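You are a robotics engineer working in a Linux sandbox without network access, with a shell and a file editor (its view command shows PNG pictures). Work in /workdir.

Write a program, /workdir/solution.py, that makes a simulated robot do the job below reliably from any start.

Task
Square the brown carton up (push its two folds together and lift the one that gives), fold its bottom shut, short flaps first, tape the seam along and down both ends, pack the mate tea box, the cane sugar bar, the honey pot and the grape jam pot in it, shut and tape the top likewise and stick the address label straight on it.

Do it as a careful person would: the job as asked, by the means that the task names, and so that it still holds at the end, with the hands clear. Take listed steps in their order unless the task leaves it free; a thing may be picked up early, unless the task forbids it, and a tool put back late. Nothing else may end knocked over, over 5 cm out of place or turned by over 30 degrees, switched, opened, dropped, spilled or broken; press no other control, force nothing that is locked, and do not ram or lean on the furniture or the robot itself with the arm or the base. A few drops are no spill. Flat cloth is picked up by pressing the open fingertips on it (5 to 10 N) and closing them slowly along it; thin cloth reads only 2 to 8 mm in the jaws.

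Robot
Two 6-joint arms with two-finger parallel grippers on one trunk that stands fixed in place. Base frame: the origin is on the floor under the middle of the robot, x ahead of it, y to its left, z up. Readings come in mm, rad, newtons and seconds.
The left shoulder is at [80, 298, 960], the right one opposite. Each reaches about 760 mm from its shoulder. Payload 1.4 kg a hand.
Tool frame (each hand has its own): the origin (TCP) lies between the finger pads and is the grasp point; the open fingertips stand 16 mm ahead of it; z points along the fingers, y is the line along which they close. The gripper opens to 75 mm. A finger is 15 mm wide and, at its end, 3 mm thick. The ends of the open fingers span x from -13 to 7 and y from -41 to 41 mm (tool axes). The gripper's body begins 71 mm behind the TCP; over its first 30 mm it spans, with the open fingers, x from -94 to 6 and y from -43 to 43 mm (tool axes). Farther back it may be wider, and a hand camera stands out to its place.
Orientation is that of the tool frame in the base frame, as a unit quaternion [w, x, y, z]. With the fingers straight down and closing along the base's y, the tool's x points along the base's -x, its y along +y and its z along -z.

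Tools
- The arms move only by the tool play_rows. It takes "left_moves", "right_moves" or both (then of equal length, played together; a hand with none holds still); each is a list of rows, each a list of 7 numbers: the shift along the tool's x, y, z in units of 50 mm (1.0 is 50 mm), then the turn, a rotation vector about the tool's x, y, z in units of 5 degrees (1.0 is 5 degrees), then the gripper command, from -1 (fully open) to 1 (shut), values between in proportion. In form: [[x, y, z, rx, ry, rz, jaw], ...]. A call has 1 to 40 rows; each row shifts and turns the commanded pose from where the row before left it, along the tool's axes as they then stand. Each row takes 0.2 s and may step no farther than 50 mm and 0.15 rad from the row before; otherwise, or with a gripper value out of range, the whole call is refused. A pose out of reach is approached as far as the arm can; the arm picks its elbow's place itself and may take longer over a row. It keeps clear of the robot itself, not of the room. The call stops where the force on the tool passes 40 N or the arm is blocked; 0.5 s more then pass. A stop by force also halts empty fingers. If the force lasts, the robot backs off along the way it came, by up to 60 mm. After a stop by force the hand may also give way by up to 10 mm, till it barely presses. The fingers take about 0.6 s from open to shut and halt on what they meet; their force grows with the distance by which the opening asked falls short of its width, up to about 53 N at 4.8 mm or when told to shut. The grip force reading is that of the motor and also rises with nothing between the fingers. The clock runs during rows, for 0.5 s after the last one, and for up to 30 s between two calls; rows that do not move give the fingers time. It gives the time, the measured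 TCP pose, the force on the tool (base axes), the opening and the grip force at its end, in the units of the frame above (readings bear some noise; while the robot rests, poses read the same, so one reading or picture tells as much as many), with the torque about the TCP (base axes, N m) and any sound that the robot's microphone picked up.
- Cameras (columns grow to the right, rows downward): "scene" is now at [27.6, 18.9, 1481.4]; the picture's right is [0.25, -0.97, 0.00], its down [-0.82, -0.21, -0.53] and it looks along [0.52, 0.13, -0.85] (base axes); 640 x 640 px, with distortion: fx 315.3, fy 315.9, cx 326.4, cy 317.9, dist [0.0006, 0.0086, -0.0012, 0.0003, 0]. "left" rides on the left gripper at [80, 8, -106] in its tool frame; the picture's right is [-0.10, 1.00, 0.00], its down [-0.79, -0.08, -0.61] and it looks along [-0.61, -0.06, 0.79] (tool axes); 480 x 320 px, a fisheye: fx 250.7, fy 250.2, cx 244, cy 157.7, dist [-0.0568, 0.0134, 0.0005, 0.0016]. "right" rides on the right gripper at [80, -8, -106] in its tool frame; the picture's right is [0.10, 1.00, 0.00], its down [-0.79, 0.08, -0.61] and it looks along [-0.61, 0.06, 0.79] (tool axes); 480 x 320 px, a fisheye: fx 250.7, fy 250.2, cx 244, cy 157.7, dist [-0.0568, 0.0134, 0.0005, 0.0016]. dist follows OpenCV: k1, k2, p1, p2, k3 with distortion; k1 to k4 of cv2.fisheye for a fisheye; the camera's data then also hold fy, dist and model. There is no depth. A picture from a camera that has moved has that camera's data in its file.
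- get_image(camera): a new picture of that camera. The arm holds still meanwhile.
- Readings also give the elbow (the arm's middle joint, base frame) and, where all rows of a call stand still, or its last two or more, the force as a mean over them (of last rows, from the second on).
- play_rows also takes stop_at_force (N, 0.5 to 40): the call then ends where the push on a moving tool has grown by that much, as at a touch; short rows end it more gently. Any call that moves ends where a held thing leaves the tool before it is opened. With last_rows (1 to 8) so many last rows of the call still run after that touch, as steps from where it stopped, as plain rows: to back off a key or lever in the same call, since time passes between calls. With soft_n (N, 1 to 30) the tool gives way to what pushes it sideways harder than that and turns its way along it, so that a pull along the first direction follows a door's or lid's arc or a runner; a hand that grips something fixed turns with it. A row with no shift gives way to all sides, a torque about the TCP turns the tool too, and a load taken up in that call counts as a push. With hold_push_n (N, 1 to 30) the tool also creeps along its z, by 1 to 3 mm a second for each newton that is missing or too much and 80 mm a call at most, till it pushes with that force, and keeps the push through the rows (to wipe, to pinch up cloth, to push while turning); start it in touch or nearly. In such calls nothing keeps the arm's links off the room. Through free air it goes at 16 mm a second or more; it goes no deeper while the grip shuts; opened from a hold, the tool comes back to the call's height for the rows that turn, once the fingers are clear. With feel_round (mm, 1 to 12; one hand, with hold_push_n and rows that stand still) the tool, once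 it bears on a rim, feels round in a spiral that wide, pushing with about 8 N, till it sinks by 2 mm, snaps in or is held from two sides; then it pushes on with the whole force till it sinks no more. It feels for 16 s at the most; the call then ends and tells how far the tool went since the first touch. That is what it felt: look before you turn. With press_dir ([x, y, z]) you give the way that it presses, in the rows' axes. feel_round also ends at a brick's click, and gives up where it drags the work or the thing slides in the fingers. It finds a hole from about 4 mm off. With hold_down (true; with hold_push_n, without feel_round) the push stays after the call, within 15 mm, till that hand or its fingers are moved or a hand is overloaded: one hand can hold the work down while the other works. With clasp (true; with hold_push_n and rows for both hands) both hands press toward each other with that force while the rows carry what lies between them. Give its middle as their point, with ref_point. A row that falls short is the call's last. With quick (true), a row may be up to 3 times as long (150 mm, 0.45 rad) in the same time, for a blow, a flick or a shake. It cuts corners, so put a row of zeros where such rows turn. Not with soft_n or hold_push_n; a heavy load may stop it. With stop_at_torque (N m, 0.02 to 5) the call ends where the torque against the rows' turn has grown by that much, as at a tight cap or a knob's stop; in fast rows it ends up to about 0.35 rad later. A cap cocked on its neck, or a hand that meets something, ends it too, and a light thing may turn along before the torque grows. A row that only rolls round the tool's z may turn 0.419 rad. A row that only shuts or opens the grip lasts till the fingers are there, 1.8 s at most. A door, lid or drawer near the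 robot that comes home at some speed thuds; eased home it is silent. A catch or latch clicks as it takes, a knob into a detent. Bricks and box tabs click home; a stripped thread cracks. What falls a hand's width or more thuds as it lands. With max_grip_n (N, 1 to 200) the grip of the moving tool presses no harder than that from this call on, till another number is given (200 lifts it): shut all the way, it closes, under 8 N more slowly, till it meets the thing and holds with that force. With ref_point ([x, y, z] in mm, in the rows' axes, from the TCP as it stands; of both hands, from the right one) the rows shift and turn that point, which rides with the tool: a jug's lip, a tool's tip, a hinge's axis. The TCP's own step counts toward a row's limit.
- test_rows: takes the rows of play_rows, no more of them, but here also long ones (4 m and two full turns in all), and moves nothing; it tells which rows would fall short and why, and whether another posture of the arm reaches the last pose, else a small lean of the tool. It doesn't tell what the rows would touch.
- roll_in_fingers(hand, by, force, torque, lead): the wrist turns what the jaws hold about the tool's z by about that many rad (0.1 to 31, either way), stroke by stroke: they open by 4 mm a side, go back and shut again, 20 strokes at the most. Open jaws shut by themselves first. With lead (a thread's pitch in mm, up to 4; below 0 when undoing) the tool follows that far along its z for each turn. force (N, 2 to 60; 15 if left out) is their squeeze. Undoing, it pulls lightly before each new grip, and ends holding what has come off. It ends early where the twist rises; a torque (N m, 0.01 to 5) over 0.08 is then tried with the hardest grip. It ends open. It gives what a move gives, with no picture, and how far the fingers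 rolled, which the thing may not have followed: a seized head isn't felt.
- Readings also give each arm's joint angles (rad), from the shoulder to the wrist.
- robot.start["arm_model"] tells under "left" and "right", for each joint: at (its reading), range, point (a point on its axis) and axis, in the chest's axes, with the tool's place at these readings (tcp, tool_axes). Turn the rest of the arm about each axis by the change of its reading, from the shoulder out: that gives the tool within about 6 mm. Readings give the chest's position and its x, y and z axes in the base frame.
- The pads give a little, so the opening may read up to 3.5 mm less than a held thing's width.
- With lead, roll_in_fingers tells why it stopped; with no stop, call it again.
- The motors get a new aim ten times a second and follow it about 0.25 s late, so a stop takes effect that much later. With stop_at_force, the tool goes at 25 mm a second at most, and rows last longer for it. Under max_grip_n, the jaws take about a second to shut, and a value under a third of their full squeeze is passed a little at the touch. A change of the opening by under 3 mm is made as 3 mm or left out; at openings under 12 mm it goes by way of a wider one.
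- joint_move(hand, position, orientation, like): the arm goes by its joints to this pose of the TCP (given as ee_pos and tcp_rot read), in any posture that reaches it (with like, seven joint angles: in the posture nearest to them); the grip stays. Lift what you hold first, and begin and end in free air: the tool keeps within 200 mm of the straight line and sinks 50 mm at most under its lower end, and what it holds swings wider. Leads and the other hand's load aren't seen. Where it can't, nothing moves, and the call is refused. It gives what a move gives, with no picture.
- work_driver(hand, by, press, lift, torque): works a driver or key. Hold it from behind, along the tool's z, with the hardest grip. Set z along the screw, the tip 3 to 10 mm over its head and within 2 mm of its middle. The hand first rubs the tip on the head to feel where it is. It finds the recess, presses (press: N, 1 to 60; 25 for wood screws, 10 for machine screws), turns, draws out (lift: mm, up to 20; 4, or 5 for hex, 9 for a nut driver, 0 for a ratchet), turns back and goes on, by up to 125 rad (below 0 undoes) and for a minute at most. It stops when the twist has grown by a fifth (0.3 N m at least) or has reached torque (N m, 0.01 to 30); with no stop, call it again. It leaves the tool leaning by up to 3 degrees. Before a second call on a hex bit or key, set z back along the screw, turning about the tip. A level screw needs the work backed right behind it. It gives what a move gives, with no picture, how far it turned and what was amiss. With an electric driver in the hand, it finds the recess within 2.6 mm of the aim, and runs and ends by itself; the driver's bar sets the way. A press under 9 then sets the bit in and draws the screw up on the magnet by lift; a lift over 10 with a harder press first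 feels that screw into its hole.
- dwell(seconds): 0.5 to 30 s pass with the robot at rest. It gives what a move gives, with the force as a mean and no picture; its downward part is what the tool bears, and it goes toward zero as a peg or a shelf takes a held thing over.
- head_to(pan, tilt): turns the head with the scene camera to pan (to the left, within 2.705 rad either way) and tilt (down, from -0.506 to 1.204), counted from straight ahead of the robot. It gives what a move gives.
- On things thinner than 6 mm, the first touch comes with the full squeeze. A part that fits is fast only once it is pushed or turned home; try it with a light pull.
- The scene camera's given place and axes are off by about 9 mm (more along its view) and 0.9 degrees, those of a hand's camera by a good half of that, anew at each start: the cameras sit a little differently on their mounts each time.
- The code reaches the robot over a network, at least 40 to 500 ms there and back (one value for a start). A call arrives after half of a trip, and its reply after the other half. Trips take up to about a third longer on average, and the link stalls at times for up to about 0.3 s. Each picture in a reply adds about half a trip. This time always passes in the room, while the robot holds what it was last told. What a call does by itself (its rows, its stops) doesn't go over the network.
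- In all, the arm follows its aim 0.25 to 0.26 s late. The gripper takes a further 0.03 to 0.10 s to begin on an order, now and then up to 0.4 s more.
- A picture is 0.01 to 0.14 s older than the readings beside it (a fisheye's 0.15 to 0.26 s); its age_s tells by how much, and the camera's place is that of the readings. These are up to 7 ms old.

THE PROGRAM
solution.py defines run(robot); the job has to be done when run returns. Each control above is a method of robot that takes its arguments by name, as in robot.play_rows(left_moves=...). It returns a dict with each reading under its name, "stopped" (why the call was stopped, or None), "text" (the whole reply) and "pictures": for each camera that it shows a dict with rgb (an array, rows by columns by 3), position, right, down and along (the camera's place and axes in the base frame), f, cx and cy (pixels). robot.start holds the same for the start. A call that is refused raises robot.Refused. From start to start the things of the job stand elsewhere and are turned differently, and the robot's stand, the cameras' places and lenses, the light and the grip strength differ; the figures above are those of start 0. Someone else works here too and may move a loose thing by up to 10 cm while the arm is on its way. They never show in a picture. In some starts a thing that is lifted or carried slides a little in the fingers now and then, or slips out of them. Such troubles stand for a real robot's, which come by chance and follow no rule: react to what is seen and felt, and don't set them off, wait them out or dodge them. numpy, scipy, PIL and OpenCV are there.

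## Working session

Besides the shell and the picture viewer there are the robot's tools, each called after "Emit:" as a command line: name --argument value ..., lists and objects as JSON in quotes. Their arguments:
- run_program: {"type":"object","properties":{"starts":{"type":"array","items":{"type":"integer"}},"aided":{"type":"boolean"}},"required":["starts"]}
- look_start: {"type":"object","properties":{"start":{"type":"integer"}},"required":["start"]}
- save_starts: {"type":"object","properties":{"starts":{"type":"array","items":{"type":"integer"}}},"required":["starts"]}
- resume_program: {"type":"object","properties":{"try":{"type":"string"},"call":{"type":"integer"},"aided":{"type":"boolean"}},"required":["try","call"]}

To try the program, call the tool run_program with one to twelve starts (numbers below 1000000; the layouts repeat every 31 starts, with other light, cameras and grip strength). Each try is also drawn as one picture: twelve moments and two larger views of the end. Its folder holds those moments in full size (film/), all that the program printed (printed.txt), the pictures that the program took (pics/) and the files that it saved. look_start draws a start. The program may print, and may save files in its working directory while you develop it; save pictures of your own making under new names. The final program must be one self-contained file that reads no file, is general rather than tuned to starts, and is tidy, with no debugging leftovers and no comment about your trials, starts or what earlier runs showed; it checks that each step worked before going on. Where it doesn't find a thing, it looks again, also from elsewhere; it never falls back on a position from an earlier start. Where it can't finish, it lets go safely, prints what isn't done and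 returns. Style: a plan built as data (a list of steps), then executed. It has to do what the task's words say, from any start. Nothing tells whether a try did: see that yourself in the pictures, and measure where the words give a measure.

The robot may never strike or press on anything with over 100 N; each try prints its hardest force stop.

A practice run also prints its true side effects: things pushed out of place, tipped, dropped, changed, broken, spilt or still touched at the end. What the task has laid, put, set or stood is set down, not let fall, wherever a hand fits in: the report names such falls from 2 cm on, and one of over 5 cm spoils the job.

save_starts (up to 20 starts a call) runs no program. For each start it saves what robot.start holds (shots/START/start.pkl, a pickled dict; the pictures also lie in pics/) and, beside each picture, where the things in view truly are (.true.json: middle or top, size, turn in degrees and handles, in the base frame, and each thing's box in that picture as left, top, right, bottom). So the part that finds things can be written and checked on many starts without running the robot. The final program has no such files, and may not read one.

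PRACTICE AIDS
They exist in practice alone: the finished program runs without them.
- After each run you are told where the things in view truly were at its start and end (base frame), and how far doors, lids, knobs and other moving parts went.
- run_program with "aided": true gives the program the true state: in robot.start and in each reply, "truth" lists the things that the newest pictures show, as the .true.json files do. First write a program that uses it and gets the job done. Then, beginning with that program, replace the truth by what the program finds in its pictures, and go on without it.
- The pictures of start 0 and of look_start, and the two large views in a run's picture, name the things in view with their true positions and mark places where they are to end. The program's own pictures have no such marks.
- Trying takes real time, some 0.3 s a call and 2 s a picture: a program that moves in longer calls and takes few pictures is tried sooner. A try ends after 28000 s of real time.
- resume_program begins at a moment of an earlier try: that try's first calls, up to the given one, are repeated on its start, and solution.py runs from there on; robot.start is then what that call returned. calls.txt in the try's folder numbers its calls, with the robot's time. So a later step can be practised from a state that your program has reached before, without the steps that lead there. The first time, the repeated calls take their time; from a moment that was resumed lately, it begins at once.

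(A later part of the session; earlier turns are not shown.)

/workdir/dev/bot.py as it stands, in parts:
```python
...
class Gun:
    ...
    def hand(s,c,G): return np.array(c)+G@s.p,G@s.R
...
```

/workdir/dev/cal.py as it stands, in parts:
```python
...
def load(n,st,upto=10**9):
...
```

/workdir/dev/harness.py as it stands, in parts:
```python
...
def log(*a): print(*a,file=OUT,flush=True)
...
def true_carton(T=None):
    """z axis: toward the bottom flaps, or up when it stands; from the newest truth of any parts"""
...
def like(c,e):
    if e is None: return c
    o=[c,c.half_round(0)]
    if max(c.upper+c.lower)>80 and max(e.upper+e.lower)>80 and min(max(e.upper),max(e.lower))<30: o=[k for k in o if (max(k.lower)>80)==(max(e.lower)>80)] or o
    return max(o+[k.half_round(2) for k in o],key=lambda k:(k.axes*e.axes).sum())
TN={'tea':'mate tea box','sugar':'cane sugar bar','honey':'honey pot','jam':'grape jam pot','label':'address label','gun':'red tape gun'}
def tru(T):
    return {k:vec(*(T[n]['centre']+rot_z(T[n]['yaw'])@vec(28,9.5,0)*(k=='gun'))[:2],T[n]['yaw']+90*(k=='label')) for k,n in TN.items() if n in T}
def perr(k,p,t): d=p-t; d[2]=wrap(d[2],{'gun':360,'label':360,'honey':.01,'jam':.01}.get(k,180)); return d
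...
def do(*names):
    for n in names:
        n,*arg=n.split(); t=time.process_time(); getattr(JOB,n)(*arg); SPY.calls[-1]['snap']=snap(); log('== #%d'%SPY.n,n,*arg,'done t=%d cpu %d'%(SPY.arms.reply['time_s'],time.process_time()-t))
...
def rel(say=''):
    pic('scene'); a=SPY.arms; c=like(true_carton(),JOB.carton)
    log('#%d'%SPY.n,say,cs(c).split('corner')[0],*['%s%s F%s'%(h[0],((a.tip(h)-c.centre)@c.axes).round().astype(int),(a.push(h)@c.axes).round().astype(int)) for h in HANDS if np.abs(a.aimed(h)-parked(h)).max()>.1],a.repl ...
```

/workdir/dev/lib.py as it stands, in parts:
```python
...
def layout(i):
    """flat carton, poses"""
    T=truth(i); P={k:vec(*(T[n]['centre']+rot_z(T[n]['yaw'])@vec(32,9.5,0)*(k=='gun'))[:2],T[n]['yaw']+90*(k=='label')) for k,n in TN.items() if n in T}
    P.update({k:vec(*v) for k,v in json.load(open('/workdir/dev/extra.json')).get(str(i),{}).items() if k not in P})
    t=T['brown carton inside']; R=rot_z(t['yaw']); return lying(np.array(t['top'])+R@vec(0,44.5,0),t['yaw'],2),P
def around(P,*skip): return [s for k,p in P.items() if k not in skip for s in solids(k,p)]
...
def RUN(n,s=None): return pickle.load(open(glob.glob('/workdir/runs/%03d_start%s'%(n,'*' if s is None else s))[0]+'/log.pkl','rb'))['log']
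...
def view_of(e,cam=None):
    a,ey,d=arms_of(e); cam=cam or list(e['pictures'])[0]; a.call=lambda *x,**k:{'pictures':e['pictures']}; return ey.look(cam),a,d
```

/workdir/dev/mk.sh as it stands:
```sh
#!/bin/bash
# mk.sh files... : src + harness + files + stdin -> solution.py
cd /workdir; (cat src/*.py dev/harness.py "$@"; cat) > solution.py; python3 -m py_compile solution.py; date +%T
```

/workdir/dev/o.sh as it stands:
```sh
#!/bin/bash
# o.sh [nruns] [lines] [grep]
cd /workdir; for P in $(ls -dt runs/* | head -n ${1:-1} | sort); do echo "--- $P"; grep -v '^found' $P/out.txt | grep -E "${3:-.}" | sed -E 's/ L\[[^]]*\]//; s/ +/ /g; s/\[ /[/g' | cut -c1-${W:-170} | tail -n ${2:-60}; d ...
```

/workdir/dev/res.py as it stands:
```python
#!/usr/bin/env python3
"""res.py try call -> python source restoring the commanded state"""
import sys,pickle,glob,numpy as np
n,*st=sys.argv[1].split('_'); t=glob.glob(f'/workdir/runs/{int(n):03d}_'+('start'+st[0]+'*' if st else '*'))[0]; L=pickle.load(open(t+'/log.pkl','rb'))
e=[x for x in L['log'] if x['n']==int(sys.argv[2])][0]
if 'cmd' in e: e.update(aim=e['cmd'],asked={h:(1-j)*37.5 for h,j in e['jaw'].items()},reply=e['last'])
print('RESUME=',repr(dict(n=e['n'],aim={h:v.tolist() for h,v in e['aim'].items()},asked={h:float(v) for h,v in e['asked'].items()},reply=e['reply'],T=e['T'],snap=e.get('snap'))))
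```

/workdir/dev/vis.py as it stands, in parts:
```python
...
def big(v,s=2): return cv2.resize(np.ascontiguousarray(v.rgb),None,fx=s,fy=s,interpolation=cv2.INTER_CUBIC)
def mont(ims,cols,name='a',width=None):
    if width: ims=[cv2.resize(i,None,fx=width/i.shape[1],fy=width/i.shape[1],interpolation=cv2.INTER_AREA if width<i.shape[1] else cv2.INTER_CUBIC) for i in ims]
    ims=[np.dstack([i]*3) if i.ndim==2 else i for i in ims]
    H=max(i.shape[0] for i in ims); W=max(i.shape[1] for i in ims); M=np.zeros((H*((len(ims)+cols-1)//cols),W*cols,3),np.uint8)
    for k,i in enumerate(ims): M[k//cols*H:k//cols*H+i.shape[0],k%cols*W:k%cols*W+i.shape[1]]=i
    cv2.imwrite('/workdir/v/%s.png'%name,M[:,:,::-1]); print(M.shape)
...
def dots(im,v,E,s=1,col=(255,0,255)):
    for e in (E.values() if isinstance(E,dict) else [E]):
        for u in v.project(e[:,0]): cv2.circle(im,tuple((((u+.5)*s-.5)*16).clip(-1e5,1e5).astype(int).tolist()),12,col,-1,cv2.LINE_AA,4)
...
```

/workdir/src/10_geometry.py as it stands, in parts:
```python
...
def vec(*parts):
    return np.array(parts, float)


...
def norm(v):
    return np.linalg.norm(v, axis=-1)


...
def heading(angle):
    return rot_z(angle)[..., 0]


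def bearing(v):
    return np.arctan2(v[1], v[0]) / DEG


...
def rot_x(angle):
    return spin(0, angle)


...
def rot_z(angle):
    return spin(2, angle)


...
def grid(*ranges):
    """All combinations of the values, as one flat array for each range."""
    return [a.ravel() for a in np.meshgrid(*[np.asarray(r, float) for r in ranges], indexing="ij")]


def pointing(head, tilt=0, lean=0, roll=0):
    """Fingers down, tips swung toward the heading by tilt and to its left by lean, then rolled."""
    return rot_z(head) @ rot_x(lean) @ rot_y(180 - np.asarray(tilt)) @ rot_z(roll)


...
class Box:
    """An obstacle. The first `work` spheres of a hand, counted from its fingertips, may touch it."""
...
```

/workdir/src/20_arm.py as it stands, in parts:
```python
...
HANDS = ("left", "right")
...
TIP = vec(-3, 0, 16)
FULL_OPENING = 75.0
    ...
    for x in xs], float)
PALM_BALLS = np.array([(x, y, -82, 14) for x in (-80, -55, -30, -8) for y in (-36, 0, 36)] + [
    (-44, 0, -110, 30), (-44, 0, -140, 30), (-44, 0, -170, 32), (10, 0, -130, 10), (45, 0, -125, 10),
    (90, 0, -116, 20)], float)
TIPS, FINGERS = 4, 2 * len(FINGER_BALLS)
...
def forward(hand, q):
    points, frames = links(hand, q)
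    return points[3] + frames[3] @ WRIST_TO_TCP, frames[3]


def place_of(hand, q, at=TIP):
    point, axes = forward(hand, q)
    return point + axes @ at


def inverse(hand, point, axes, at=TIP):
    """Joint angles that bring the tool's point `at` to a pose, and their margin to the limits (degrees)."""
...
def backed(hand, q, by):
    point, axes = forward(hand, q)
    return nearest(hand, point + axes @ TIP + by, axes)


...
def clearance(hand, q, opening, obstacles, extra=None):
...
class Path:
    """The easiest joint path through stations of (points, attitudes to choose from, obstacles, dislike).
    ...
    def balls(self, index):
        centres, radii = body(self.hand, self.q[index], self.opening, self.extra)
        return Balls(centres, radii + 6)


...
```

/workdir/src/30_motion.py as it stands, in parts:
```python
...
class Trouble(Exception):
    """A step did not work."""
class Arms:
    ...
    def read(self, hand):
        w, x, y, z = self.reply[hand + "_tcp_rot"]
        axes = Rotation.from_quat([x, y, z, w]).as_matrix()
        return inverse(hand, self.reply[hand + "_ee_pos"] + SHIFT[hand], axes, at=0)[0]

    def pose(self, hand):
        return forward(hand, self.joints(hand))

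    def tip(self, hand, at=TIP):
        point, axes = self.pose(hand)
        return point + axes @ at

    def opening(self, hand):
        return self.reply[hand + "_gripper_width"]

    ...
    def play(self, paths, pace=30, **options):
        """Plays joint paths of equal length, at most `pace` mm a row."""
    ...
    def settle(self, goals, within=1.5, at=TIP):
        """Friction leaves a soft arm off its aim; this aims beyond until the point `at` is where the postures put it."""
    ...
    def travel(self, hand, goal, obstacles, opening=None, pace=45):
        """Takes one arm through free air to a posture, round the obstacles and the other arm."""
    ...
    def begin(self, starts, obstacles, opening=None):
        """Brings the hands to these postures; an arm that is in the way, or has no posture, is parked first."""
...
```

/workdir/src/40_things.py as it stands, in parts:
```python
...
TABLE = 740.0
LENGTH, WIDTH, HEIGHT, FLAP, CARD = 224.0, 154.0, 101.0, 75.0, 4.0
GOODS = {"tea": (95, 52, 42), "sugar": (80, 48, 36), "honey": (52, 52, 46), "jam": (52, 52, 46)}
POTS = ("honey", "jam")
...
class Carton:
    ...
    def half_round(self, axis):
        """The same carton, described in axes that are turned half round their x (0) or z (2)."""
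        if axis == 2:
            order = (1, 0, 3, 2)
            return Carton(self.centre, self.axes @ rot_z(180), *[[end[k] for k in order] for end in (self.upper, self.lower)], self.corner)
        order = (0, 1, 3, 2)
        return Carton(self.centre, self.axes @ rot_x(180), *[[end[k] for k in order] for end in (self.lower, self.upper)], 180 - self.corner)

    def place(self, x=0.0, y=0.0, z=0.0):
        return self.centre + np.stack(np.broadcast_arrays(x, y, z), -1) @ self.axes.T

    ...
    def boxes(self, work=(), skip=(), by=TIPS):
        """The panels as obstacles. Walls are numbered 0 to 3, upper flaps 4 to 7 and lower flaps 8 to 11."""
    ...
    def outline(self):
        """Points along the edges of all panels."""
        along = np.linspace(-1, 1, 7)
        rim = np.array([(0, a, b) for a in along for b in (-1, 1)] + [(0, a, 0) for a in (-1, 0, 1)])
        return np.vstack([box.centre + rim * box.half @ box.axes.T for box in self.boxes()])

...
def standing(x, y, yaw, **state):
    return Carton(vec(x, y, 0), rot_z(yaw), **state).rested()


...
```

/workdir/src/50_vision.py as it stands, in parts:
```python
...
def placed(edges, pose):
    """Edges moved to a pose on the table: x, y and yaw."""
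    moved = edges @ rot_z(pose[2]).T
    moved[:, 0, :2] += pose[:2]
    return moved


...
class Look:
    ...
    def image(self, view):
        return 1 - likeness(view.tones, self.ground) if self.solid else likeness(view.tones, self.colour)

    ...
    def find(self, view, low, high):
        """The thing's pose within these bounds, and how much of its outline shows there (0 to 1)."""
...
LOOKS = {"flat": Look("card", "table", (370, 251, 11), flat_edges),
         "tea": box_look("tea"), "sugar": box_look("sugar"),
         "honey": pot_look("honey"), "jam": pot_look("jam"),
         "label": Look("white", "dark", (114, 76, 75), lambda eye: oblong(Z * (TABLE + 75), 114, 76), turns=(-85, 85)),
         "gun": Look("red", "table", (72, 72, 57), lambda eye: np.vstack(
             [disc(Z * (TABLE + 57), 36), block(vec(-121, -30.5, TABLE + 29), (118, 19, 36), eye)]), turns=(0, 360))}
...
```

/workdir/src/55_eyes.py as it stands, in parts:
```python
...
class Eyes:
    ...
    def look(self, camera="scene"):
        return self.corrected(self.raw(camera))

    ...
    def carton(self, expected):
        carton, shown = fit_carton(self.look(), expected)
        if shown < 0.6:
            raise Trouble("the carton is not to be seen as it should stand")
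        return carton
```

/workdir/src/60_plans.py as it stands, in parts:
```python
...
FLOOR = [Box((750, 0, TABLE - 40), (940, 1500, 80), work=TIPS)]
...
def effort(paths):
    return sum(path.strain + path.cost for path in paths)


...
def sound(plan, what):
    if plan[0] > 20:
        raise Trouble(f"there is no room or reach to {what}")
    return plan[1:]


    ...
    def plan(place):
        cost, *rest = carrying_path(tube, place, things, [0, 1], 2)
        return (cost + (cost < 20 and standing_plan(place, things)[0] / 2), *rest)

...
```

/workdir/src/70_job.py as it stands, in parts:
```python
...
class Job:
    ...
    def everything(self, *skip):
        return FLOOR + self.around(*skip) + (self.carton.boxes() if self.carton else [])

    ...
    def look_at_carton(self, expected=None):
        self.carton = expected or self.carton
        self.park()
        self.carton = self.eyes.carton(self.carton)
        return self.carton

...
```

```bash
cd /workdir/dev; cat > _t.py <<'E'
from lib import *
import sys
for yaw,cx,cy,up in ((-65,470,-15,[0]*4),(-65,470,-15,[-35,-35,0,0]),(-65,470,-15,[-30]*4)):
  c=standing(cx,cy,yaw,lower=[90]*4,upper=up); ob=FLOOR+c.boxes()
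  half,tilt,lean,sw=grid((0,180),range(-40,51,5),range(-16,17,4),range(-24,25,8))
  A=rot_z(yaw+sw)@rot_x(lean)@pointing(half,tilt)
  for h in HANDS:
    print(yaw,up,h)
    for y in (32,16,0,-16,-32):
        o=''
        for x in (-64,-48,-32,0,32,48,64):
            q,m=inverse(h,c.place(x,y,CARD-HEIGHT/2+22),A); k=np.flatnonzero(m>5); g=clearance(h,q[k],62,ob); b=k[g.argmax()]
            o+='%3d(%d t%3d l%3d s%3d)'%(g.max(),half[b]/180,tilt[b],lean[b],sw[b])
        print('%3d'%y,o)
E
OMP_NUM_THREADS=1 python3 _t.py | tr -s ' '
```

```text
-65 [0, 0, 0, 0] left
 32 4(0 t 5 l 16 s -8) 3(0 t 0 l 16 s 0) 3(0 t 5 l 16 s -8) 1(0 t 25 l 16 s 8) 4(0 t 10 l 16 s -8) 5(0 t 35 l 16 s 24) 8(0 t 40 l 12 s 24)
 16 5(0 t -5 l 12 s 8) 4(0 t 5 l 16 s 16) 4(0 t 5 l 12 s -8) 1(0 t 25 l 16 s 8) 5(0 t 20 l 8 s 24) 6(0 t 25 l 8 s 16) 10(0 t 35 l 8 s 16)
 0 5(0 t -5 l 12 s 8) 4(0 t 0 l 4 s 8) 3(0 t 10 l 8 s 16) 1(0 t 25 l-12 s -8) 4(0 t 15 l 4 s 16) 5(0 t 20 l -4 s 8) 8(0 t 30 l 0 s 8)
-16 3(0 t 10 l -8 s-16) 4(0 t 0 l -4 s 0) 3(0 t 10 l -8 s-16) 1(0 t 25 l-12 s -8) 1(0 t 15 l -8 s 24) 6(0 t 30 l -4 s-24) 10(0 t 35 l -8 s-16)
-32 2(0 t 20 l-16 s 0) 1(0 t 10 l-16 s 24) 1(0 t 5 l-12 s 24) 1(0 t 25 l-16 s -8) -2(0 t 15 l-16 s 24) 2(0 t 35 l -8 s-24) 6(0 t 40 l-12 s-16)
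-65 [0, 0, 0, 0] right
 32 8(1 t 40 l 12 s-24) 5(1 t 35 l 16 s-24) 5(1 t 10 l 16 s 0) 4(1 t -5 l 16 s 0) 5(0 t 10 l 16 s 0) 5(0 t 35 l 16 s 24) 8(0 t 40 l 12 s 24)
 16 10(1 t 35 l 8 s-16) 6(1 t 25 l 8 s-16) 5(1 t 20 l 8 s-24) 8(1 t -5 l 16 s 0) 5(0 t 20 l 8 s 24) 6(0 t 25 l 8 s 16) 8(0 t 35 l 12 s 16)
 0 8(1 t 30 l 4 s -8) 5(1 t 20 l 4 s 0) 5(1 t 10 l 8 s 0) 6(0 t -5 l 8 s 0) 5(0 t 10 l 8 s 0) 5(0 t 20 l 8 s 0) 5(0 t 30 l 8 s 8)
-16 1(0 t 10 l 0 s 24) 1(1 t 20 l -4 s-16) 1(0 t 10 l 0 s 24) 0(1 t 0 l 4 s-16) 1(1 t 10 l 0 s-24) 2(1 t 15 l -4 s-24) 1(1 t 10 l 0 s-24)
-32 -7(1 t 25 l-12 s-16) -6(1 t 15 l -8 s -8) -6(1 t 10 l -8 s-16) -7(1 t 20 l-12 s-24) -6(1 t 10 l -8 s-24) -6(1 t 10 l -8 s-24) -7(1 t 10 l -8 s-24)
-65 [-35, -35, 0, 0] left
 32 6(0 t-15 l 16 s-16) 7(0 t-10 l 16 s -8) 7(0 t-10 l 12 s-24) 7(0 t 0 l 16 s-16) 6(0 t 5 l 16 s-24) 7(0 t 25 l 16 s 24) 8(0 t 40 l 12 s 24)
 16 6(0 t-10 l 0 s-24) 6(0 t-10 l 16 s -8) 11(0 t -5 l 12 s -8) 12(0 t 5 l 12 s 0) 13(0 t 15 l 12 s 8) 11(0 t 15 l 12 s 0) 12(0 t 30 l 8 s 16)
 0 4(0 t 10 l 8 s 8) 5(0 t -5 l 12 s 8) 5(0 t 0 l 0 s-16) 7(0 t 5 l 8 s 0) 12(0 t 15 l 0 s 16) 13(0 t 20 l 0 s 16) 14(0 t 25 l 0 s 0)
-16 4(0 t 10 l -8 s -8) 5(0 t 30 l -8 s-16) 5(0 t 35 l -8 s-16) 5(0 t 30 l-12 s -8) 8(0 t 15 l -8 s 16) 8(0 t 20 l-12 s 16) 10(0 t 25 l-12 s 8)
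-32 1(0 t 20 l-16 s 0) 3(0 t 30 l-12 s-16) 2(0 t 35 l-12 s-16) 3(0 t 30 l-16 s -8) 2(0 t 15 l-16 s 16) 2(0 t 35 l -8 s-24) 7(0 t 30 l-16 s -8)
-65 [-35, -35, 0, 0] right
 32 8(1 t 40 l 12 s-24) 7(1 t 25 l 16 s-24) 8(0 t-10 l 16 s-16) 8(0 t-10 l 16 s-16) 8(1 t-10 l 16 s 16) 8(1 t-15 l 16 s 16) 8(0 t 40 l 12 s 24)
 16 12(1 t 30 l 8 s-16) 11(1 t 15 l 12 s 0) 14(1 t 10 l 12 s 0) 15(0 t 0 l 16 s 0) 13(0 t 10 l 12 s 0) 11(0 t 15 l 12 s 0) 12(0 t 25 l 8 s 16)
 0 11(1 t 25 l 0 s-16) 11(1 t 15 l 4 s -8) 11(1 t 15 l 4 s -8) 9(1 t 5 l 8 s-16) 8(0 t 15 l 4 s 16) 9(0 t 20 l 4 s 16) 7(0 t 25 l 4 s 16)
-16 3(1 t 15 l -4 s-16) 3(1 t 15 l -4 s-16) 2(1 t 15 l -4 s-16) 1(1 t 5 l 0 s -8) 1(1 t 20 l -4 s-16) 2(1 t 15 l -4 s-24) 0(1 t 10 l 0 s 0)
-32 -6(1 t 10 l -8 s-16) -6(1 t 10 l -8 s-16) -6(1 t 10 l -8 s-16) -7(1 t 10 l -8 s-16) -7(1 t 5 l -4 s-24) -7(1 t 10 l -8 s-24) -7(1 t 10 l -8 s-24)
-65 [-30, -30, -30, -30] left
 32 6(0 t-15 l 8 s-24) 6(0 t-15 l 12 s-24) 7(0 t-10 l 12 s-24) 7(0 t 0 l 16 s-16) 7(0 t 20 l 16 s 24) 8(0 t 25 l 16 s 24) 9(0 t 35 l 12 s 24)
 16 5(0 t 20 l 8 s 0) 5(0 t 15 l 12 s 16) 8(0 t -5 l 8 s-16) 12(0 t 5 l 8 s-24) 15(0 t 10 l 12 s -8) 12(0 t 15 l 12 s-24) 12(0 t 25 l 8 s 8)
 0 5(0 t 20 l -8 s 0) 5(0 t 25 l -8 s 8) 5(0 t 0 l 12 s 16) 9(0 t 10 l 8 s 24) 13(0 t 15 l 0 s 16) 13(0 t 20 l 0 s 16) 14(0 t 25 l 0 s 0)
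-16 5(0 t 20 l -8 s 0) 5(0 t 15 l-12 s-16) 5(0 t 20 l -8 s-16) 3(0 t 30 l-12 s -8) 12(0 t 15 l-12 s 24) 9(0 t 20 l-16 s 24) 10(0 t 25 l-12 s 8)
-32 3(0 t 20 l-16 s 0) 4(0 t 15 l-16 s-16) 4(0 t 35 l-16 s-16) 3(0 t 30 l-16 s -8) 2(0 t 15 l-16 s 16) 3(0 t 35 l-12 s-24) 8(0 t 40 l-12 s-24)
-65 [-30, -30, -30, -30] right
 32 9(1 t 35 l 12 s-24) 9(0 t-35 l 12 s-16) 9(0 t-20 l 16 s-16) 8(0 t-10 l 16 s-16) 9(1 t-20 l 16 s 16) 9(1 t-15 l 16 s 16) 9(0 t 35 l 12 s 24)
 16 13(0 t-20 l 8 s -8) 13(0 t-15 l 8 s -8) 15(1 t 10 l 12 s 8) 16(1 t 0 l 12 s 0) 15(0 t 10 l 12 s -8) 13(1 t-15 l 8 s 8) 13(1 t-20 l 8 s 8)
 0 15(1 t 20 l 0 s 0) 16(1 t 15 l 0 s 0) 16(1 t 10 l 0 s 0) 16(1 t 0 l 0 s 0) 16(0 t 10 l 0 s 0) 16(0 t 15 l 0 s 0) 15(0 t 20 l 0 s 0)
-16 9(1 t 25 l -8 s 0) 10(1 t 20 l -8 s 0) 10(1 t 10 l -8 s-24) 8(0 t 0 l -4 s 16) 8(1 t -5 l 0 s-24) 8(0 t 15 l -8 s 16) 8(0 t 20 l -8 s 8)
-32 0(1 t 20 l-16 s-16) 1(1 t 15 l-16 s-24) 1(1 t 15 l-16 s-24) 0(0 t 5 l-12 s 0) 1(1 t 15 l-16 s-24) 0(1 t 15 l-12 s 8) 0(1 t 5 l-12 s-24)
```

```bash
cd /workdir; python3 - <<'E'
s=open('src/20_arm.py').read()
s=s.replace('''for y in (-36, 0, 36)] + [
    (-44, 0, -110, 30), (-44, 0, -140, 30), (-44, 0, -170, 32), (10, 0, -130, 10), (45, 0, -125, 10),
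    (90, 0, -116, 20)], float)''','''for y in (-31, 0, 31)] + [
    (-44, 0, -110, 30), (-44, 0, -140, 30), (-44, 0, -170, 32), (0, 0, -131, 10), (20, 0, -128, 10), (40, 0, -125, 10),
    (60, 0, -122, 10), (90, 0, -116, 20)], float)''')
open('src/20_arm.py','w').write(s)
E
cd dev; cat > _t.py <<'E'
from lib import *
import sys
for yaw,cx,cy,up in ((-65,470,-15,[0]*4),(-65,470,-15,[-35,-35,0,0]),(-25,480,-15,[0]*4),(-90,470,-15,[0]*4)):
  c=standing(cx,cy,yaw,lower=[90]*4,upper=up); ob=FLOOR+c.boxes(work=range(12),by=FINGERS)
  half,tilt,lean,sw=grid((0,180),range(-40,51,5),range(-10,11,5),range(-16,17,8))
  A=rot_z(yaw+sw)@rot_x(lean)@pointing(half,tilt)
  for h in HANDS:
    print(yaw,up,h)
    for y in (30,-30):
        o=''
        for x in (-72,-56,-40,40,56,72):
            q,m=inverse(h,c.place(x,y,CARD-HEIGHT/2+34),A); k=np.flatnonzero(m>5); g=np.min([clearance(h,inverse(h,c.place(x,y,CARD-HEIGHT/2+z),A[k])[0],62,ob) for z in (34,55,80,110)],0); b=k[g.argmax()]
            o+='%3d(%d t%3d l%3d s%3d)'%(g.max(),half[b]/180,tilt[b],lean[b],sw[b])
        print('%3d'%y,o)
E
OMP_NUM_THREADS=1 python3 _t.py | tr -s ' '
```

```text
-65 [0, 0, 0, 0] left
 30 4(0 t-15 l 10 s-16) -1(0 t -5 l 5 s-16) -2(0 t 0 l 10 s 0) 5(0 t 15 l 10 s-16) 8(0 t 30 l 10 s 16) 13(0 t 40 l 10 s 16)
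-30 2(0 t -5 l 0 s 8) 0(0 t -5 l 0 s 16) -1(0 t 0 l 0 s 8) 0(0 t 20 l -5 s-16) 8(0 t 30 l-10 s-16) 13(0 t 40 l-10 s-16)
-65 [0, 0, 0, 0] right
 30 13(1 t 40 l 10 s-16) 8(1 t 30 l 10 s-16) 7(0 t-20 l 10 s-16) 6(0 t 15 l 10 s 0) 8(0 t 30 l 10 s 16) 11(0 t 40 l 10 s 16)
-30 6(1 t 30 l -5 s 0) 5(1 t 25 l -5 s 0) 6(1 t 15 l -5 s 0) 4(0 t 15 l -5 s 8) 3(0 t 25 l -5 s 8) 2(0 t-40 l 0 s -8)
-65 [-35, -35, 0, 0] left
 30 14(0 t-15 l 10 s-16) 13(0 t-10 l 10 s-16) 12(0 t -5 l 10 s-16) 14(0 t 20 l 10 s 8) 16(0 t 20 l 10 s 0) 18(0 t 30 l 10 s 8)
-30 0(0 t 5 l -5 s 8) 4(0 t -5 l 0 s 16) 2(0 t 0 l -5 s 16) 12(0 t 20 l-10 s 0) 13(0 t 25 l-10 s -8) 18(0 t 30 l-10 s -8)
-65 [-35, -35, 0, 0] right
 30 18(1 t 30 l 10 s -8) 17(1 t 15 l 10 s 0) 17(1 t 10 l 10 s 0) 17(0 t 10 l 10 s 0) 17(0 t 15 l 10 s 0) 17(0 t 25 l 10 s 8)
-30 8(1 t 20 l -5 s 0) 8(1 t 10 l -5 s 0) 8(1 t 10 l -5 s 0) 5(0 t 15 l -5 s 8) 5(0 t 15 l -5 s 8) 5(0 t 15 l -5 s 8)
-25 [0, 0, 0, 0] left
 30 2(0 t -5 l 0 s -8) -2(0 t 0 l 10 s -8) -3(0 t 10 l 10 s 8) 0(0 t 25 l 10 s 16) 8(0 t 30 l 10 s 16) 13(0 t 40 l 10 s 16)
-30 2(0 t -5 l -5 s 0) -2(0 t 0 l-10 s 8) -2(0 t 0 l -5 s 16) 0(0 t 20 l-10 s -8) 8(0 t 30 l-10 s-16) 13(0 t 40 l-10 s-16)
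-25 [0, 0, 0, 0] right
 30 4(0 t-15 l 10 s-16) 8(1 t 30 l 10 s-16) 4(1 t 20 l 10 s-16) 6(0 t 15 l 10 s 0) 8(0 t 30 l 10 s 16) 13(0 t 40 l 10 s 16)
-30 2(0 t-10 l 0 s 8) 0(0 t -5 l 0 s 16) 4(1 t 15 l -5 s -8) 6(0 t 15 l -5 s 0) 6(0 t 30 l -5 s-16) 10(0 t 35 l -5 s -8)
-90 [0, 0, 0, 0] left
 30 4(0 t-15 l 10 s-16) 0(1 t 25 l 5 s-16) 4(1 t 20 l 10 s-16) 6(0 t 15 l 10 s 0) 8(0 t 30 l 10 s 16) 13(0 t 40 l 10 s 16)
-30 2(0 t-10 l 0 s 8) 0(0 t -5 l 0 s 16) 0(1 t 15 l -5 s-16) 4(0 t 15 l -5 s 8) 6(0 t 30 l -5 s-16) 10(0 t 35 l -5 s -8)
-90 [0, 0, 0, 0] right
 30 13(1 t 40 l 10 s-16) 8(1 t 30 l 10 s-16) 6(1 t 15 l 10 s 0) 4(0 t 20 l 10 s 16) 7(0 t 30 l 10 s 16) 4(1 t-15 l 10 s 16)
-30 10(1 t 35 l -5 s 8) 6(1 t 30 l -5 s 16) 6(1 t 15 l -5 s 0) 0(0 t 15 l -5 s 16) 0(1 t -5 l 0 s-16) 2(1 t-10 l 0 s -8)
```

```bash
cd /workdir; cat > src/64_goods_plans.py <<'E'
# ---------------------------------------------------------------- ways of handling the goods

PLACES_IN_CARTON = {"tea": (54, 31), "sugar": (58, -32), "honey": (-74, -30), "jam": (-74, 32)}
GRIP_DEPTH = 18


class Held:
    """One of the goods in a hand whose fingertips are at this point, with these axes."""

    weight = 1.0

    def __init__(self, name, pose, point, axes):
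        length, width, height = GOODS[name]
        middles = vec(*pose[:2], TABLE + height / 2) + heading(pose[2]) * np.linspace(-1, 1, 3)[:, None] * (length - width) / 2
        self.balls = np.column_stack([(middles - point) @ axes + TIP, np.full(3, width * 0.62)])
        self.centre = self.balls[1, :3]


def moving_path(name, pose, point, yaw, taking, leaving, high):
    """A hand's path down to one of the goods, and down from `high` to set it at this point and yaw.

    `taking` and `leaving` are the obstacles at the two places."""
    length, width, height = GOODS[name]
    turns, swings, places = (range(0, 360, 20), (-16, 0, 16), [0]) if name in POTS else ((0, 180), [0], (0, 20))
    turn, half, swing, place, tilt, lean = grid(turns, (0, 180), swings, places, range(-20, 41, 10), (-10, -5, 0, 5, 10))
    first, last = rot_z(pose[2] + turn + half), rot_z(yaw) @ rot_x(lean) @ rot_z(half + swing)
    grip, dislike = X * place[:, None] + Z * (height - GRIP_DEPTH), abs(tilt) / 100 + abs(lean) / 30 + place / 100
    starts, ends = vec(*pose[:2], TABLE) + np.einsum("kij,kj->ki", first, grip), point + np.einsum("kij,kj->ki", last, grip)
    stations = [(starts + Z * z, first @ pointing(0, tilt), taking, dislike) for z in (90, 45, 0)]
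    stations += [(ends + Z * z, last @ pointing(0, tilt), leaving, dislike) for z in np.linspace(high, 5, 6)]
    path = min((Path(hand, stations, width + 12, stride=360, roomy=12, rigid=True) for hand in HANDS), key=lambda path: effort([path]))
    return effort([path]), path, Held(name, pose, starts[path.picks[0]], forward(path.hand, path.q[2])[1])


def packing_path(name, pose, carton, things, packed):
    """The path that takes one of the goods to its place in the carton."""
    point = carton.place(*PLACES_IN_CARTON[name], CARD - HEIGHT / 2)
    return moving_path(name, pose, point, bearing(carton.axes[:, 0]), FLOOR + things + carton.boxes(),
                       FLOOR + things + packed + carton.boxes(work=range(12), by=FINGERS), HEIGHT + FLAP + 20)
E
cd dev; cat > _t.py <<'E'
from lib import *
c=standing(470,-15,-65,lower=[90]*4); print(c.centre)
for i in range(31):
    f,P=layout(i); o=[]
    for n in GOODS:
        t=time.time(); cost,p,h=packing_path(n,P[n],c,around(P,*list(GOODS)[:list(GOODS).index(n)+1]),[])
        sh=(18,2,3,1,7,5) if n in POTS else (2,2,1,2,7,5); k=np.unravel_index(p.picks[0],sh)
        o.append('%s %s %.1f t%d l%d'%(n[:2],p.hand[0],cost,k[4]*10-20,k[5]*5-10)+(str(P[n].round().astype(int)) if cost>8 else ''))
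    print(i,' | '.join(o),'%.1fs'%(time.time()-t))
E
OMP_NUM_THREADS=1 python3 _t.py
```

```text
[470.  -15.  792.5]
0 te l 1.8 t40 l5 | su l 1.6 t40 l-5 | ho r 35.9 t-20 l10[ 359 -201  124] | ja r 1.1 t40 l5 0.2s
1 te l 1.8 t40 l5 | su l 1.6 t40 l-5 | ho r 35.9 t-20 l10[ 390 -347 -122] | ja r 1.1 t40 l5 0.2s
2 te l 32.9 t40 l5[329 490 -87] | su l 1.6 t40 l-5 | ho r 35.9 t-20 l10[ 553 -250  -73] | ja r 1.1 t40 l5 0.3s
3 te l 1.8 t40 l5 | su l 1.6 t40 l-5 | ho r 35.9 t-20 l10[ 410 -232   86] | ja r 1.1 t40 l5 0.1s
4 te l 1.8 t40 l5 | su l 1.6 t40 l-5 | ho r 35.9 t-20 l10[ 365 -343 -125] | ja r 1.1 t40 l5 0.2s
5 te l 1.8 t40 l5 | su l 1.6 t40 l-5 | ho r 35.9 t-20 l10[ 362 -393   47] | ja r 1.1 t40 l5 0.2s
6 te l 1.8 t40 l5 | su l 129.3 t30 l10[571 371 -83] | ho r 36.2 t-20 l10[ 400 -154   12] | ja r 1.1 t40 l5 0.2s
7 te l 1.8 t40 l5 | su l 1.6 t40 l-5 | ho r 35.9 t-20 l10[ 370 -348   24] | ja r 1.1 t40 l5 0.2s
8 te l 1.8 t40 l5 | su l 1.6 t40 l-5 | ho r 35.9 t-20 l10[ 345 -399   40] | ja r 1.1 t40 l5 0.2s
9 te l 1.8 t40 l5 | su l 1.6 t40 l-5 | ho r 35.9 t-20 l10[ 482 -279 -140] | ja r 1.1 t40 l5 0.2s
10 te l 1.8 t40 l5 | su l 1.6 t40 l-5 | ho r 35.9 t-20 l10[ 399 -278  -11] | ja r 1.1 t40 l5 0.2s
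11 te l 1.8 t40 l5 | su l 1.6 t40 l-5 | ho l 33.7 t20 l0[ 345 -154  -44] | ja r 1.1 t40 l5 0.2s
12 te l 1.8 t40 l5 | su l 1.6 t40 l-5 | ho r 35.9 t-20 l10[ 354 -210  169] | ja r 1.1 t40 l5 0.1s
13 te l 1.8 t40 l5 | su l 1.6 t40 l-5 | ho r 35.9 t-20 l10[ 386 -247  178] | ja r 1.1 t40 l5 0.1s
14 te l 1.8 t40 l5 | su l 1.6 t40 l-5 | ho r 35.9 t-20 l10[ 482 -218  106] | ja r 1.2 t40 l5 0.1s
15 te l 29.5 t40 l5[ 330  321 -104] | su l 1.6 t40 l-5 | ho r 35.9 t-20 l10[ 415 -235  115] | ja r 1.1 t40 l5 0.1s
16 te l 1.8 t40 l5 | su l 1.6 t40 l-5 | ho r 35.9 t-20 l10[ 343 -178 -179] | ja r 1.1 t40 l5 0.1s
17 te l 1.8 t40 l5 | su l 1.6 t40 l-5 | ho r 35.9 t-20 l10[ 414 -195 -102] | ja r 1.1 t40 l5 0.1s
18 te l 1.8 t40 l5 | su l 1.6 t40 l-5 | ho r 40.8 t30 l5[ 388 -126  -10] | ja r 1.1 t40 l5 0.1s
19 te l 1.8 t40 l5 | su l 1.6 t40 l-5 | ho r 35.9 t-20 l10[ 376 -229  -61] | ja r 1.1 t40 l5 0.1s
20 te l 1.8 t40 l5 | su l 1.6 t40 l-5 | ho r 35.9 t-20 l10[ 431 -293  105] | ja r 1.1 t40 l5 0.1s
21 te l 1.8 t40 l5 | su l 1.6 t40 l-5 | ho r 35.9 t-20 l10[ 364 -349   75] | ja r 1.1 t40 l5 0.1s
22 te l 3.5 t40 l5 | su l 1.6 t40 l-5 | ho r 35.9 t-20 l10[ 386 -330   79] | ja r 1.1 t40 l5 0.1s
23 te l 1.8 t40 l5 | su l 1.6 t40 l-5 | ho l 33.7 t20 l0[ 327 -160   48] | ja r 1.2 t40 l5 0.1s
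24 te l 34.5 t40 l5[502 248  69] | su l 1.6 t40 l-5 | ho r 35.9 t-20 l10[ 399 -303  -81] | ja r 1.1 t40 l5 0.1s
25 te l 1.8 t40 l5 | su l 1.6 t40 l-5 | ho r 40.7 t30 l5[ 640 -241 -164] | ja r 1.1 t40 l5 0.1s
26 te l 1.8 t40 l5 | su l 1.6 t40 l-5 | ho r 35.9 t-20 l10[ 381 -161  -71] | ja r 43.2 t40 l5[ 541 -106  164] 0.1s
27 te l 1.8 t40 l5 | su l 1.6 t40 l-5 | ho r 35.9 t-20 l10[ 411 -331 -125] | ja r 1.1 t40 l5 0.1s
28 te l 1.8 t40 l5 | su l 1.6 t40 l-5 | ho r 35.9 t-20 l10[ 486 -248  -66] | ja r 271.8 t40 l5[ 736 -232  -34] 0.1s
29 te l 2.7 t40 l5 | su l 1.6 t40 l-5 | ho r 35.9 t-20 l10[ 363 -362 -162] | ja r 1.1 t40 l5 0.1s
30 te l 1.8 t40 l5 | su l 1.6 t40 l-5 | ho r 35.9 t-20 l10[ 367 -341 -150] | ja r 1.1 t40 l5 0.2s
```

```bash
cd /workdir/dev; cat > _t.py <<'E'
from lib import *
for yaw,cx,cy in ((-65,470,-15),(-72,440,0),(-80,470,-15),(-72,500,60)):
  c=standing(cx,cy,yaw,lower=[90]*4); ob=FLOOR+c.boxes(work=range(12),by=FINGERS)+[Box(c.place(54,0,-25),(95,116,42),c.axes)]
  half,tilt,lean,sw=grid((0,180),range(-30,46,5),range(-10,11,5),range(-24,25,8))
  A=rot_z(yaw)@rot_x(lean)@pointing(half+sw,tilt)
  for h in ['right']:
    print(yaw,cx,cy,h)
    for y in (40,20,0,-15,-30):
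        o=''
        for x in (-80,-70,-56,-40,-25):
            q,m=inverse(h,c.place(x,y,CARD-HEIGHT/2+33),A); k=np.flatnonzero(m>5); g=np.min([clearance(h,inverse(h,c.place(x,y,CARD-HEIGHT/2+z),A[k])[0],62,ob) for z in (33,55,80,110)],0); b=k[g.argmax()]
            o+='%3d(%d t%3d l%3d s%3d)'%(g.max(),half[b]/180,tilt[b],lean[b],sw[b])
        print('%3d'%y,o)
E
OMP_NUM_THREADS=1 python3 _t.py | tr -s ' '
```

```text
-65 470 -15 right
 40 7(1 t 40 l 10 s -8) 10(1 t 35 l 10 s-16) 7(1 t 30 l 10 s-24) 6(1 t 15 l 10 s 0) 3(1 t 10 l 10 s 16)
 20 11(1 t 40 l 0 s-16) 11(1 t 40 l 0 s-24) 9(1 t 30 l 5 s-24) 9(0 t-20 l 10 s-16) 5(0 t-15 l 10 s -8)
 0 11(1 t 40 l 0 s-16) 10(1 t 35 l -5 s-16) 7(1 t 25 l 0 s -8) 6(1 t 20 l 5 s 24) 6(0 t-15 l 10 s 0)
-15 8(1 t 35 l 0 s 0) 8(1 t 30 l 0 s 0) 7(1 t 25 l -5 s -8) 6(1 t 15 l 0 s 0) 6(0 t-15 l 5 s 0)
-30 1(0 t-10 l 0 s 8) 5(1 t 30 l -5 s 0) 5(1 t 25 l -5 s 0) 6(1 t 15 l -5 s 0) 3(1 t 10 l -5 s-16)
-72 440 0 right
 40 7(1 t 40 l 10 s -8) 10(1 t 35 l 10 s-16) 7(1 t 30 l 10 s-24) 6(1 t 15 l 10 s 0) 3(1 t 10 l 10 s 16)
 20 11(1 t 40 l 10 s 8) 11(1 t 40 l 0 s-24) 9(1 t 30 l 5 s-24) 7(1 t 20 l 5 s-24) 7(0 t-15 l 10 s -8)
 0 11(1 t 40 l 0 s -8) 10(1 t 35 l 0 s-16) 7(1 t 25 l 5 s 8) 7(0 t-20 l 10 s 0) 6(0 t-15 l 10 s 0)
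-15 13(1 t 40 l -5 s -8) 9(1 t 35 l -5 s -8) 7(1 t 25 l -5 s -8) 6(1 t 15 l 0 s 0) 6(0 t-15 l 5 s 0)
-30 7(1 t 35 l -5 s 0) 8(1 t 35 l-10 s -8) 7(1 t 25 l-10 s -8) 6(1 t 15 l -5 s 0) 3(1 t 10 l -5 s-16)
-80 470 -15 right
 40 7(1 t 40 l 10 s -8) 10(1 t 35 l 10 s-16) 7(1 t 30 l 10 s-24) 6(1 t 15 l 10 s 0) 3(1 t 10 l 10 s 16)
 20 14(1 t 40 l 10 s 8) 11(1 t 40 l 0 s-24) 9(1 t 30 l 5 s-24) 7(1 t 20 l 5 s-24) 5(0 t-15 l 10 s 0)
 0 13(1 t 40 l -5 s -8) 10(1 t 35 l -5 s-16) 7(1 t 25 l -5 s -8) 7(0 t-20 l 10 s 0) 6(0 t-15 l 10 s 0)
-15 13(1 t 40 l -5 s -8) 9(1 t 35 l 0 s 8) 7(1 t 25 l-10 s -8) 7(0 t-20 l 5 s 0) 6(0 t-15 l 5 s 0)
-30 7(1 t 35 l -5 s 0) 8(1 t 35 l-10 s -8) 7(1 t 25 l-10 s -8) 6(1 t 15 l -5 s 0) 3(1 t 10 l -5 s-16)
-72 500 60 right
 40 5(1 t 40 l 5 s-24) 7(1 t 35 l 10 s-24) 7(1 t 30 l 10 s-24) -3(1 t 30 l 10 s-24) -8(1 t 45 l 10 s -8)
 20 7(1 t 40 l 5 s-16) 11(1 t 40 l 0 s-24) 7(1 t 30 l 5 s-24) 2(1 t 25 l 10 s-24) -2(0 t-20 l 10 s 0)
 0 11(1 t 40 l 0 s-16) 9(1 t 40 l 0 s-16) 7(1 t 25 l 10 s -8) 7(0 t-20 l 10 s 0) 6(0 t-15 l 10 s 0)
-15 7(1 t 40 l 0 s -8) 5(1 t 40 l 0 s -8) 3(0 t-20 l 5 s 0) 6(0 t-20 l 5 s 0) 6(0 t-15 l 5 s 0)
-30 0(1 t 40 l 0 s 0) 0(0 t-25 l 0 s 0) 0(0 t-25 l 0 s 0) 0(0 t-25 l 0 s 0) 0(0 t-20 l 0 s 0)
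```

```bash
cd /workdir; python3 - <<'E'
s=open('src/64_goods_plans.py').read()
s=s.replace('"honey": (-74, -30), "jam": (-74, 32)}','"honey": (-70, -19), "jam": (-70, 40)}')
s=s.replace("(range(0, 360, 20), (-16, 0, 16), [0])","(range(0, 360, 30), (-16, -8, 0), [0])").replace("range(-20, 41, 10), (-10","(-20, 0, 15, 25, 30, 35, 40), (-10")
open('src/64_goods_plans.py','w').write(s)
s=open('src/40_things.py').read()
s=s.replace('''    def place(self, x=0.0''','''    def facing(self):
        """The same carton, described so that its wall 3 is the nearer long one."""
        return self.half_round(2) if self.axes[:, 0] @ heading(-45) < 0 else self

    def place(self, x=0.0''')
open('src/40_things.py','w').write(s)
s=open('src/70_job.py').read()
s+='''        self.carton = self.carton.facing()

    def has_moved(self, name, camera):
        """Looks for a thing round the place where it was last seen."""
        before = self.poses[name]
        pose, shown = LOOKS[name].find(self.eyes.look(camera), before[:2] - 115, before[:2] + 115)
        log("glance", name, pose.round(1), round(shown, 2), perr(name, pose, tru(SPY.T)[name]).round(1) if SPY.T else "")
        if shown < 0.35:
            raise Trouble(f"the {name} is not where it was")
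        self.poses[name] = pose
        return norm(pose[:2] - before[:2]) > 15

    def move_goods(self, name, plan):
        """Takes one of the goods and sets it down as the plan for its pose has it."""
        arms, width = self.arms, GOODS[name][1]

        def check_hold():
            log("hold", arms.opening(hand))
            if not width - 8 < arms.opening(hand) < width + 5:
                raise Trouble(f"the {name} is not in the hand")

        for _ in range(3):
            path, held = sound(plan(self.poses[name]), "move the " + name)
            arms.begin({path.hand: path.q[0]}, self.everything(), FULL_OPENING)
            if not self.has_moved(name, path.hand):
                break
        path, held = sound(plan(self.poses[name]), "move the " + name)
        hand = path.hand
        arms.begin({hand: path.q[1]}, self.everything(), FULL_OPENING)
        arms.settle({hand: path.q[1]}, 2.5)
        arms.play({hand: path.q[2]}, 12)
        arms.settle({hand: path.q[2]}, 2.5)
        arms.grip(0, hand, max_grip_n=25)
        arms.grip(0, hand)
        check_hold()
        del self.poses[name]
        arms.load[hand] = held
        arms.play({hand: path.q[1::-1]}, 15)
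        check_hold()
        arms.travel(hand, path.q[3], self.everything(), pace=30)
        check_hold()
        for part in (path.q[4:6], path.q[6:7], path.q[7:]):
            arms.play({hand: part}, 12)
            arms.settle({hand: part[-1]}, 2.5)
            rel("down %s" % (arms.tip(hand) - place_of(hand, part[-1])).round())
        arms.load[hand] = None
        arms.play({hand: backed(hand, path.q[-1], -Z * 7)}, 6)
        rel("set")
        arms.grip(width + 12, hand, max_grip_n=200)
        arms.play({hand: path.q[:2:-1]}, 15)

    def pack(self, name):
        self.carton = self.carton.facing()
        self.move_goods(name, lambda pose: packing_path(name, pose, self.carton, self.around(name), []))
        self.look_at_carton()
        t = SPY.T[TN[name]]; c = like(true_carton(), self.carton); log("packed", name, ((t["centre"] - c.centre) @ c.axes).round(), t["yaw"] - bearing(c.axes[:, 0]), t.get("tilt"), t["n"])
'''
open('src/70_job.py','w').write(s)
E
python3 dev/res.py 86_9 328 > dev/_r.py; dev/mk.sh dev/_r.py <<EOF
def main(a):
    do('pack tea','pack sugar','pack honey','pack jam')
EOF
```

```text
12:02:21
```

Emit:
resume_program --try "086_start9" --call 328 --aided true

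```text
start 9: the program ran to its end; ended at 802 s after 2 calls; force stops 0; side effects: none; picture: runs/087_start9/film.png
truly, at the start (base frame, mm): brown carton middle [511.0, 56.0, 742.0], turned -91.0 degrees; mate tea box middle [577.0, 256.0, 761.0], turned 130.0 degrees; brown carton inside top [467.0, 57.0, 818.0], turned -91.0 degrees; cane sugar bar middle [481.0, 406.0, 758.0], turned -27.0 degrees; honey pot middle [482.0, -279.0, 763.0], turned -140.0 degrees; grape jam pot middle [574.0, -274.0, 763.0], turned -95.0 degrees; address label middle [693.0, 267.0, 815.0], turned -103.0 degrees; brown carton back bottom flap middle [420.0, -92.0, 751.0], turned to 0.0 degrees (shut 90.0, open 0.0); brown carton front bottom flap middle [423.0, 58.0, 742.0], turned to 0.0 degrees (shut 90.0, open 0.0); brown carton left bottom flap middle [427.0, 93.0, 748.0], turned to 0.0 degrees (shut 90.0, open 0.0); brown carton back wall middle [509.0, -93.0, 751.0], turned to 178.0 degrees (shut 90.0, open 0.0); brown carton left wall middle [512.0, 92.0, 748.0], turned to 2.0 degrees (shut 90.0, open 0.0); brown carton back top flap middle [597.0, -95.0, 751.0], turned to 0.0 degrees (shut 90.0, open 0.0)
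truly, at the end (base frame, mm): brown carton middle [406.0, -52.0, 792.0], turned 115.0 degrees; mate tea box middle [556.0, 285.0, 761.0], turned 106.0 degrees; cane sugar bar middle [481.0, 406.0, 758.0], turned -27.0 degrees; honey pot middle [482.0, -279.0, 763.0], turned -140.0 degrees; grape jam pot middle [574.0, -274.0, 763.0], turned -95.0 degrees; address label middle [693.0, 267.0, 815.0], turned -103.0 degrees; label feeder middle [718.0, 261.0, 777.0], turned -103.0 degrees; brown carton right top flap middle [427.0, 81.0, 878.0], turned to 1.2 degrees (shut 90.0, open 0.0); brown carton right wall middle [427.0, 82.0, 793.0], turned to 89.9 degrees (shut 90.0, open 0.0); brown carton back top flap middle [544.0, 14.0, 882.0], turned to -0.7 degrees (shut 90.0, open 0.0); brown carton back wall middle [545.0, 14.0, 794.0], turned to 90.1 degrees (shut 90.0, open 0.0); brown carton right bottom flap middle [444.0, 48.0, 746.0], turned to 89.7 degrees (shut 90.0, open 0.0); brown carton back bottom flap middle [510.0, -2.0, 742.0], turned to 89.6 degrees (shut 90.0, open 0.0); brown carton front bottom flap middle [441.0, -35.0, 742.0], turned to 89.9 degrees (shut 90.0, open 0.0); brown carton front top flap middle [406.0, -52.0, 881.0], turned to 0.8 degrees (shut 90.0, open 0.0); brown carton left bottom flap middle [507.0, -85.0, 746.0], turned to 89.7 degrees (shut 90.0, open 0.0)
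truly, parts that move: brown carton back bottom flap turns from 90 (shut) to 0 (open) degrees: 0 at the start, 0 to 90.2 on the way, 89.6 at the end; brown carton front bottom flap turns from 90 (shut) to 0 (open) degrees: 0 at the start, 0 to 90.2 on the way, 89.9 at the end; brown carton left bottom flap turns from 90 (shut) to 0 (open) degrees: 0 at the start, 0 to 89.9 on the way, 89.7 at the end; brown carton back wall turns from 90 (shut) to 0 (open) degrees: 178 at the start, 90.1 to 178 on the way, 90.1 at the end; brown carton left wall turns from 90 (shut) to 0 (open) degrees: 2 at the start, 2 to 89.9 on the way, 89.9 at the end; brown carton back top flap turns from 90 (shut) to 0 (open) degrees: 0 at the start, -1 to 0 on the way, -0.7 at the end; brown carton left top flap turns from 90 (shut) to 0 (open) degrees: 0.3 at the start, -3.1 to 2.3 on the way, -0.1 at the end; brown carton front top flap turns from 90 (shut) to 0 (open) degrees: 2 at the start, 0.8 to 2 on the way, 0.8 at the end
CRASH
```

```bash
cd /workdir; W=200 dev/o.sh 1 60
```

```text
--- runs/087_start9
glance tea [551. 278.3 105.4] 0.11 [-5. -6.7 -0.6]
CRASH Trouble('the tea is not where it was') [('do', 1968), ('pack', 1867), ('move_goods', 1838), ('has_moved', 1822)]
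```

```bash
cd /workdir/dev; cat > _t.py <<'E'
from vis import *
e=RUN(87,9)[-1]; v,a,d=view_of(e); im=big(v,2); t=tru(e['T'])['tea']; L=LOOKS['tea']
dots(im,v,placed(L.outline(v,t),t),2); print(t)
mont([im,big(type('V',(),{'rgb':(np.nan_to_num(L.image(v),nan=.5)*255).astype(np.uint8)}),2)],2,width=500)
E
python3 _t.py
```

```text
[556. 285. 106.]
(333, 1000, 3)
```

View /workdir/v/a.png

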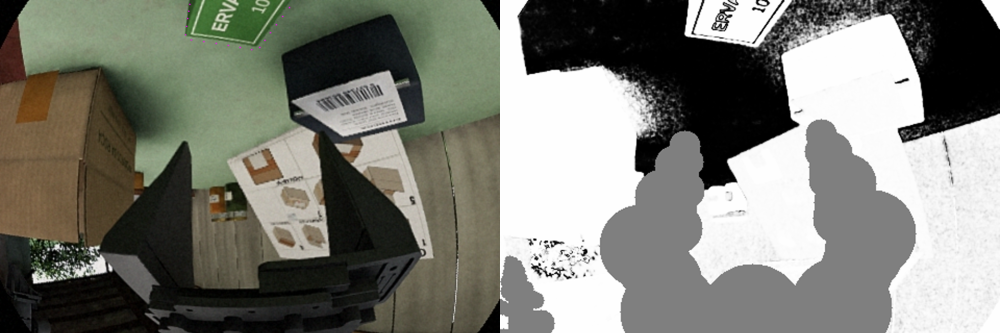

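```bash
cd /workdir; python3 - <<'E'
s=open('src/64_goods_plans.py').read()
s=s.replace('''    stations = [(starts + Z * z, first @ pointing(0, tilt), taking, dislike) for z in (90, 45, 0)]
    stations += [(ends + Z * z, last @ pointing(0, tilt), leaving, dislike) for z in np.linspace(high, 5, 6)]''','''    first, last = first @ pointing(0, tilt), last @ pointing(0, tilt)
    stations = [(starts - first[:, :, 2] * back + Z * z, first, taking, dislike) for back, z in ((70, 15), (35, 8), (0, 0), (0, 70))]
    stations += [(ends + Z * z, last, leaving, dislike) for z in np.linspace(high, 5, 6)]''')
s=s.replace("forward(path.hand, path.q[2])[1])","first[path.picks[0]])")
open('src/64_goods_plans.py','w').write(s)
s=open('src/70_job.py').read()
s=s.replace("arms.play({hand: path.q[1::-1]}, 15)\n        check_hold()\n        arms.travel(hand, path.q[3]","arms.play({hand: path.q[3]}, 15)\n        check_hold()\n        arms.travel(hand, path.q[4]")
s=s.replace("(path.q[4:6], path.q[6:7], path.q[7:])","(path.q[5:7], path.q[7:8], path.q[8:])").replace("path.q[:2:-1]}, 15)","path.q[:3:-1]}, 15)")
open('src/70_job.py','w').write(s)
E
dev/mk.sh dev/_r.py <<EOF
def main(a):
    do('pack tea','pack sugar','pack honey','pack jam')
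EOF
```

```text
12:09:31
```

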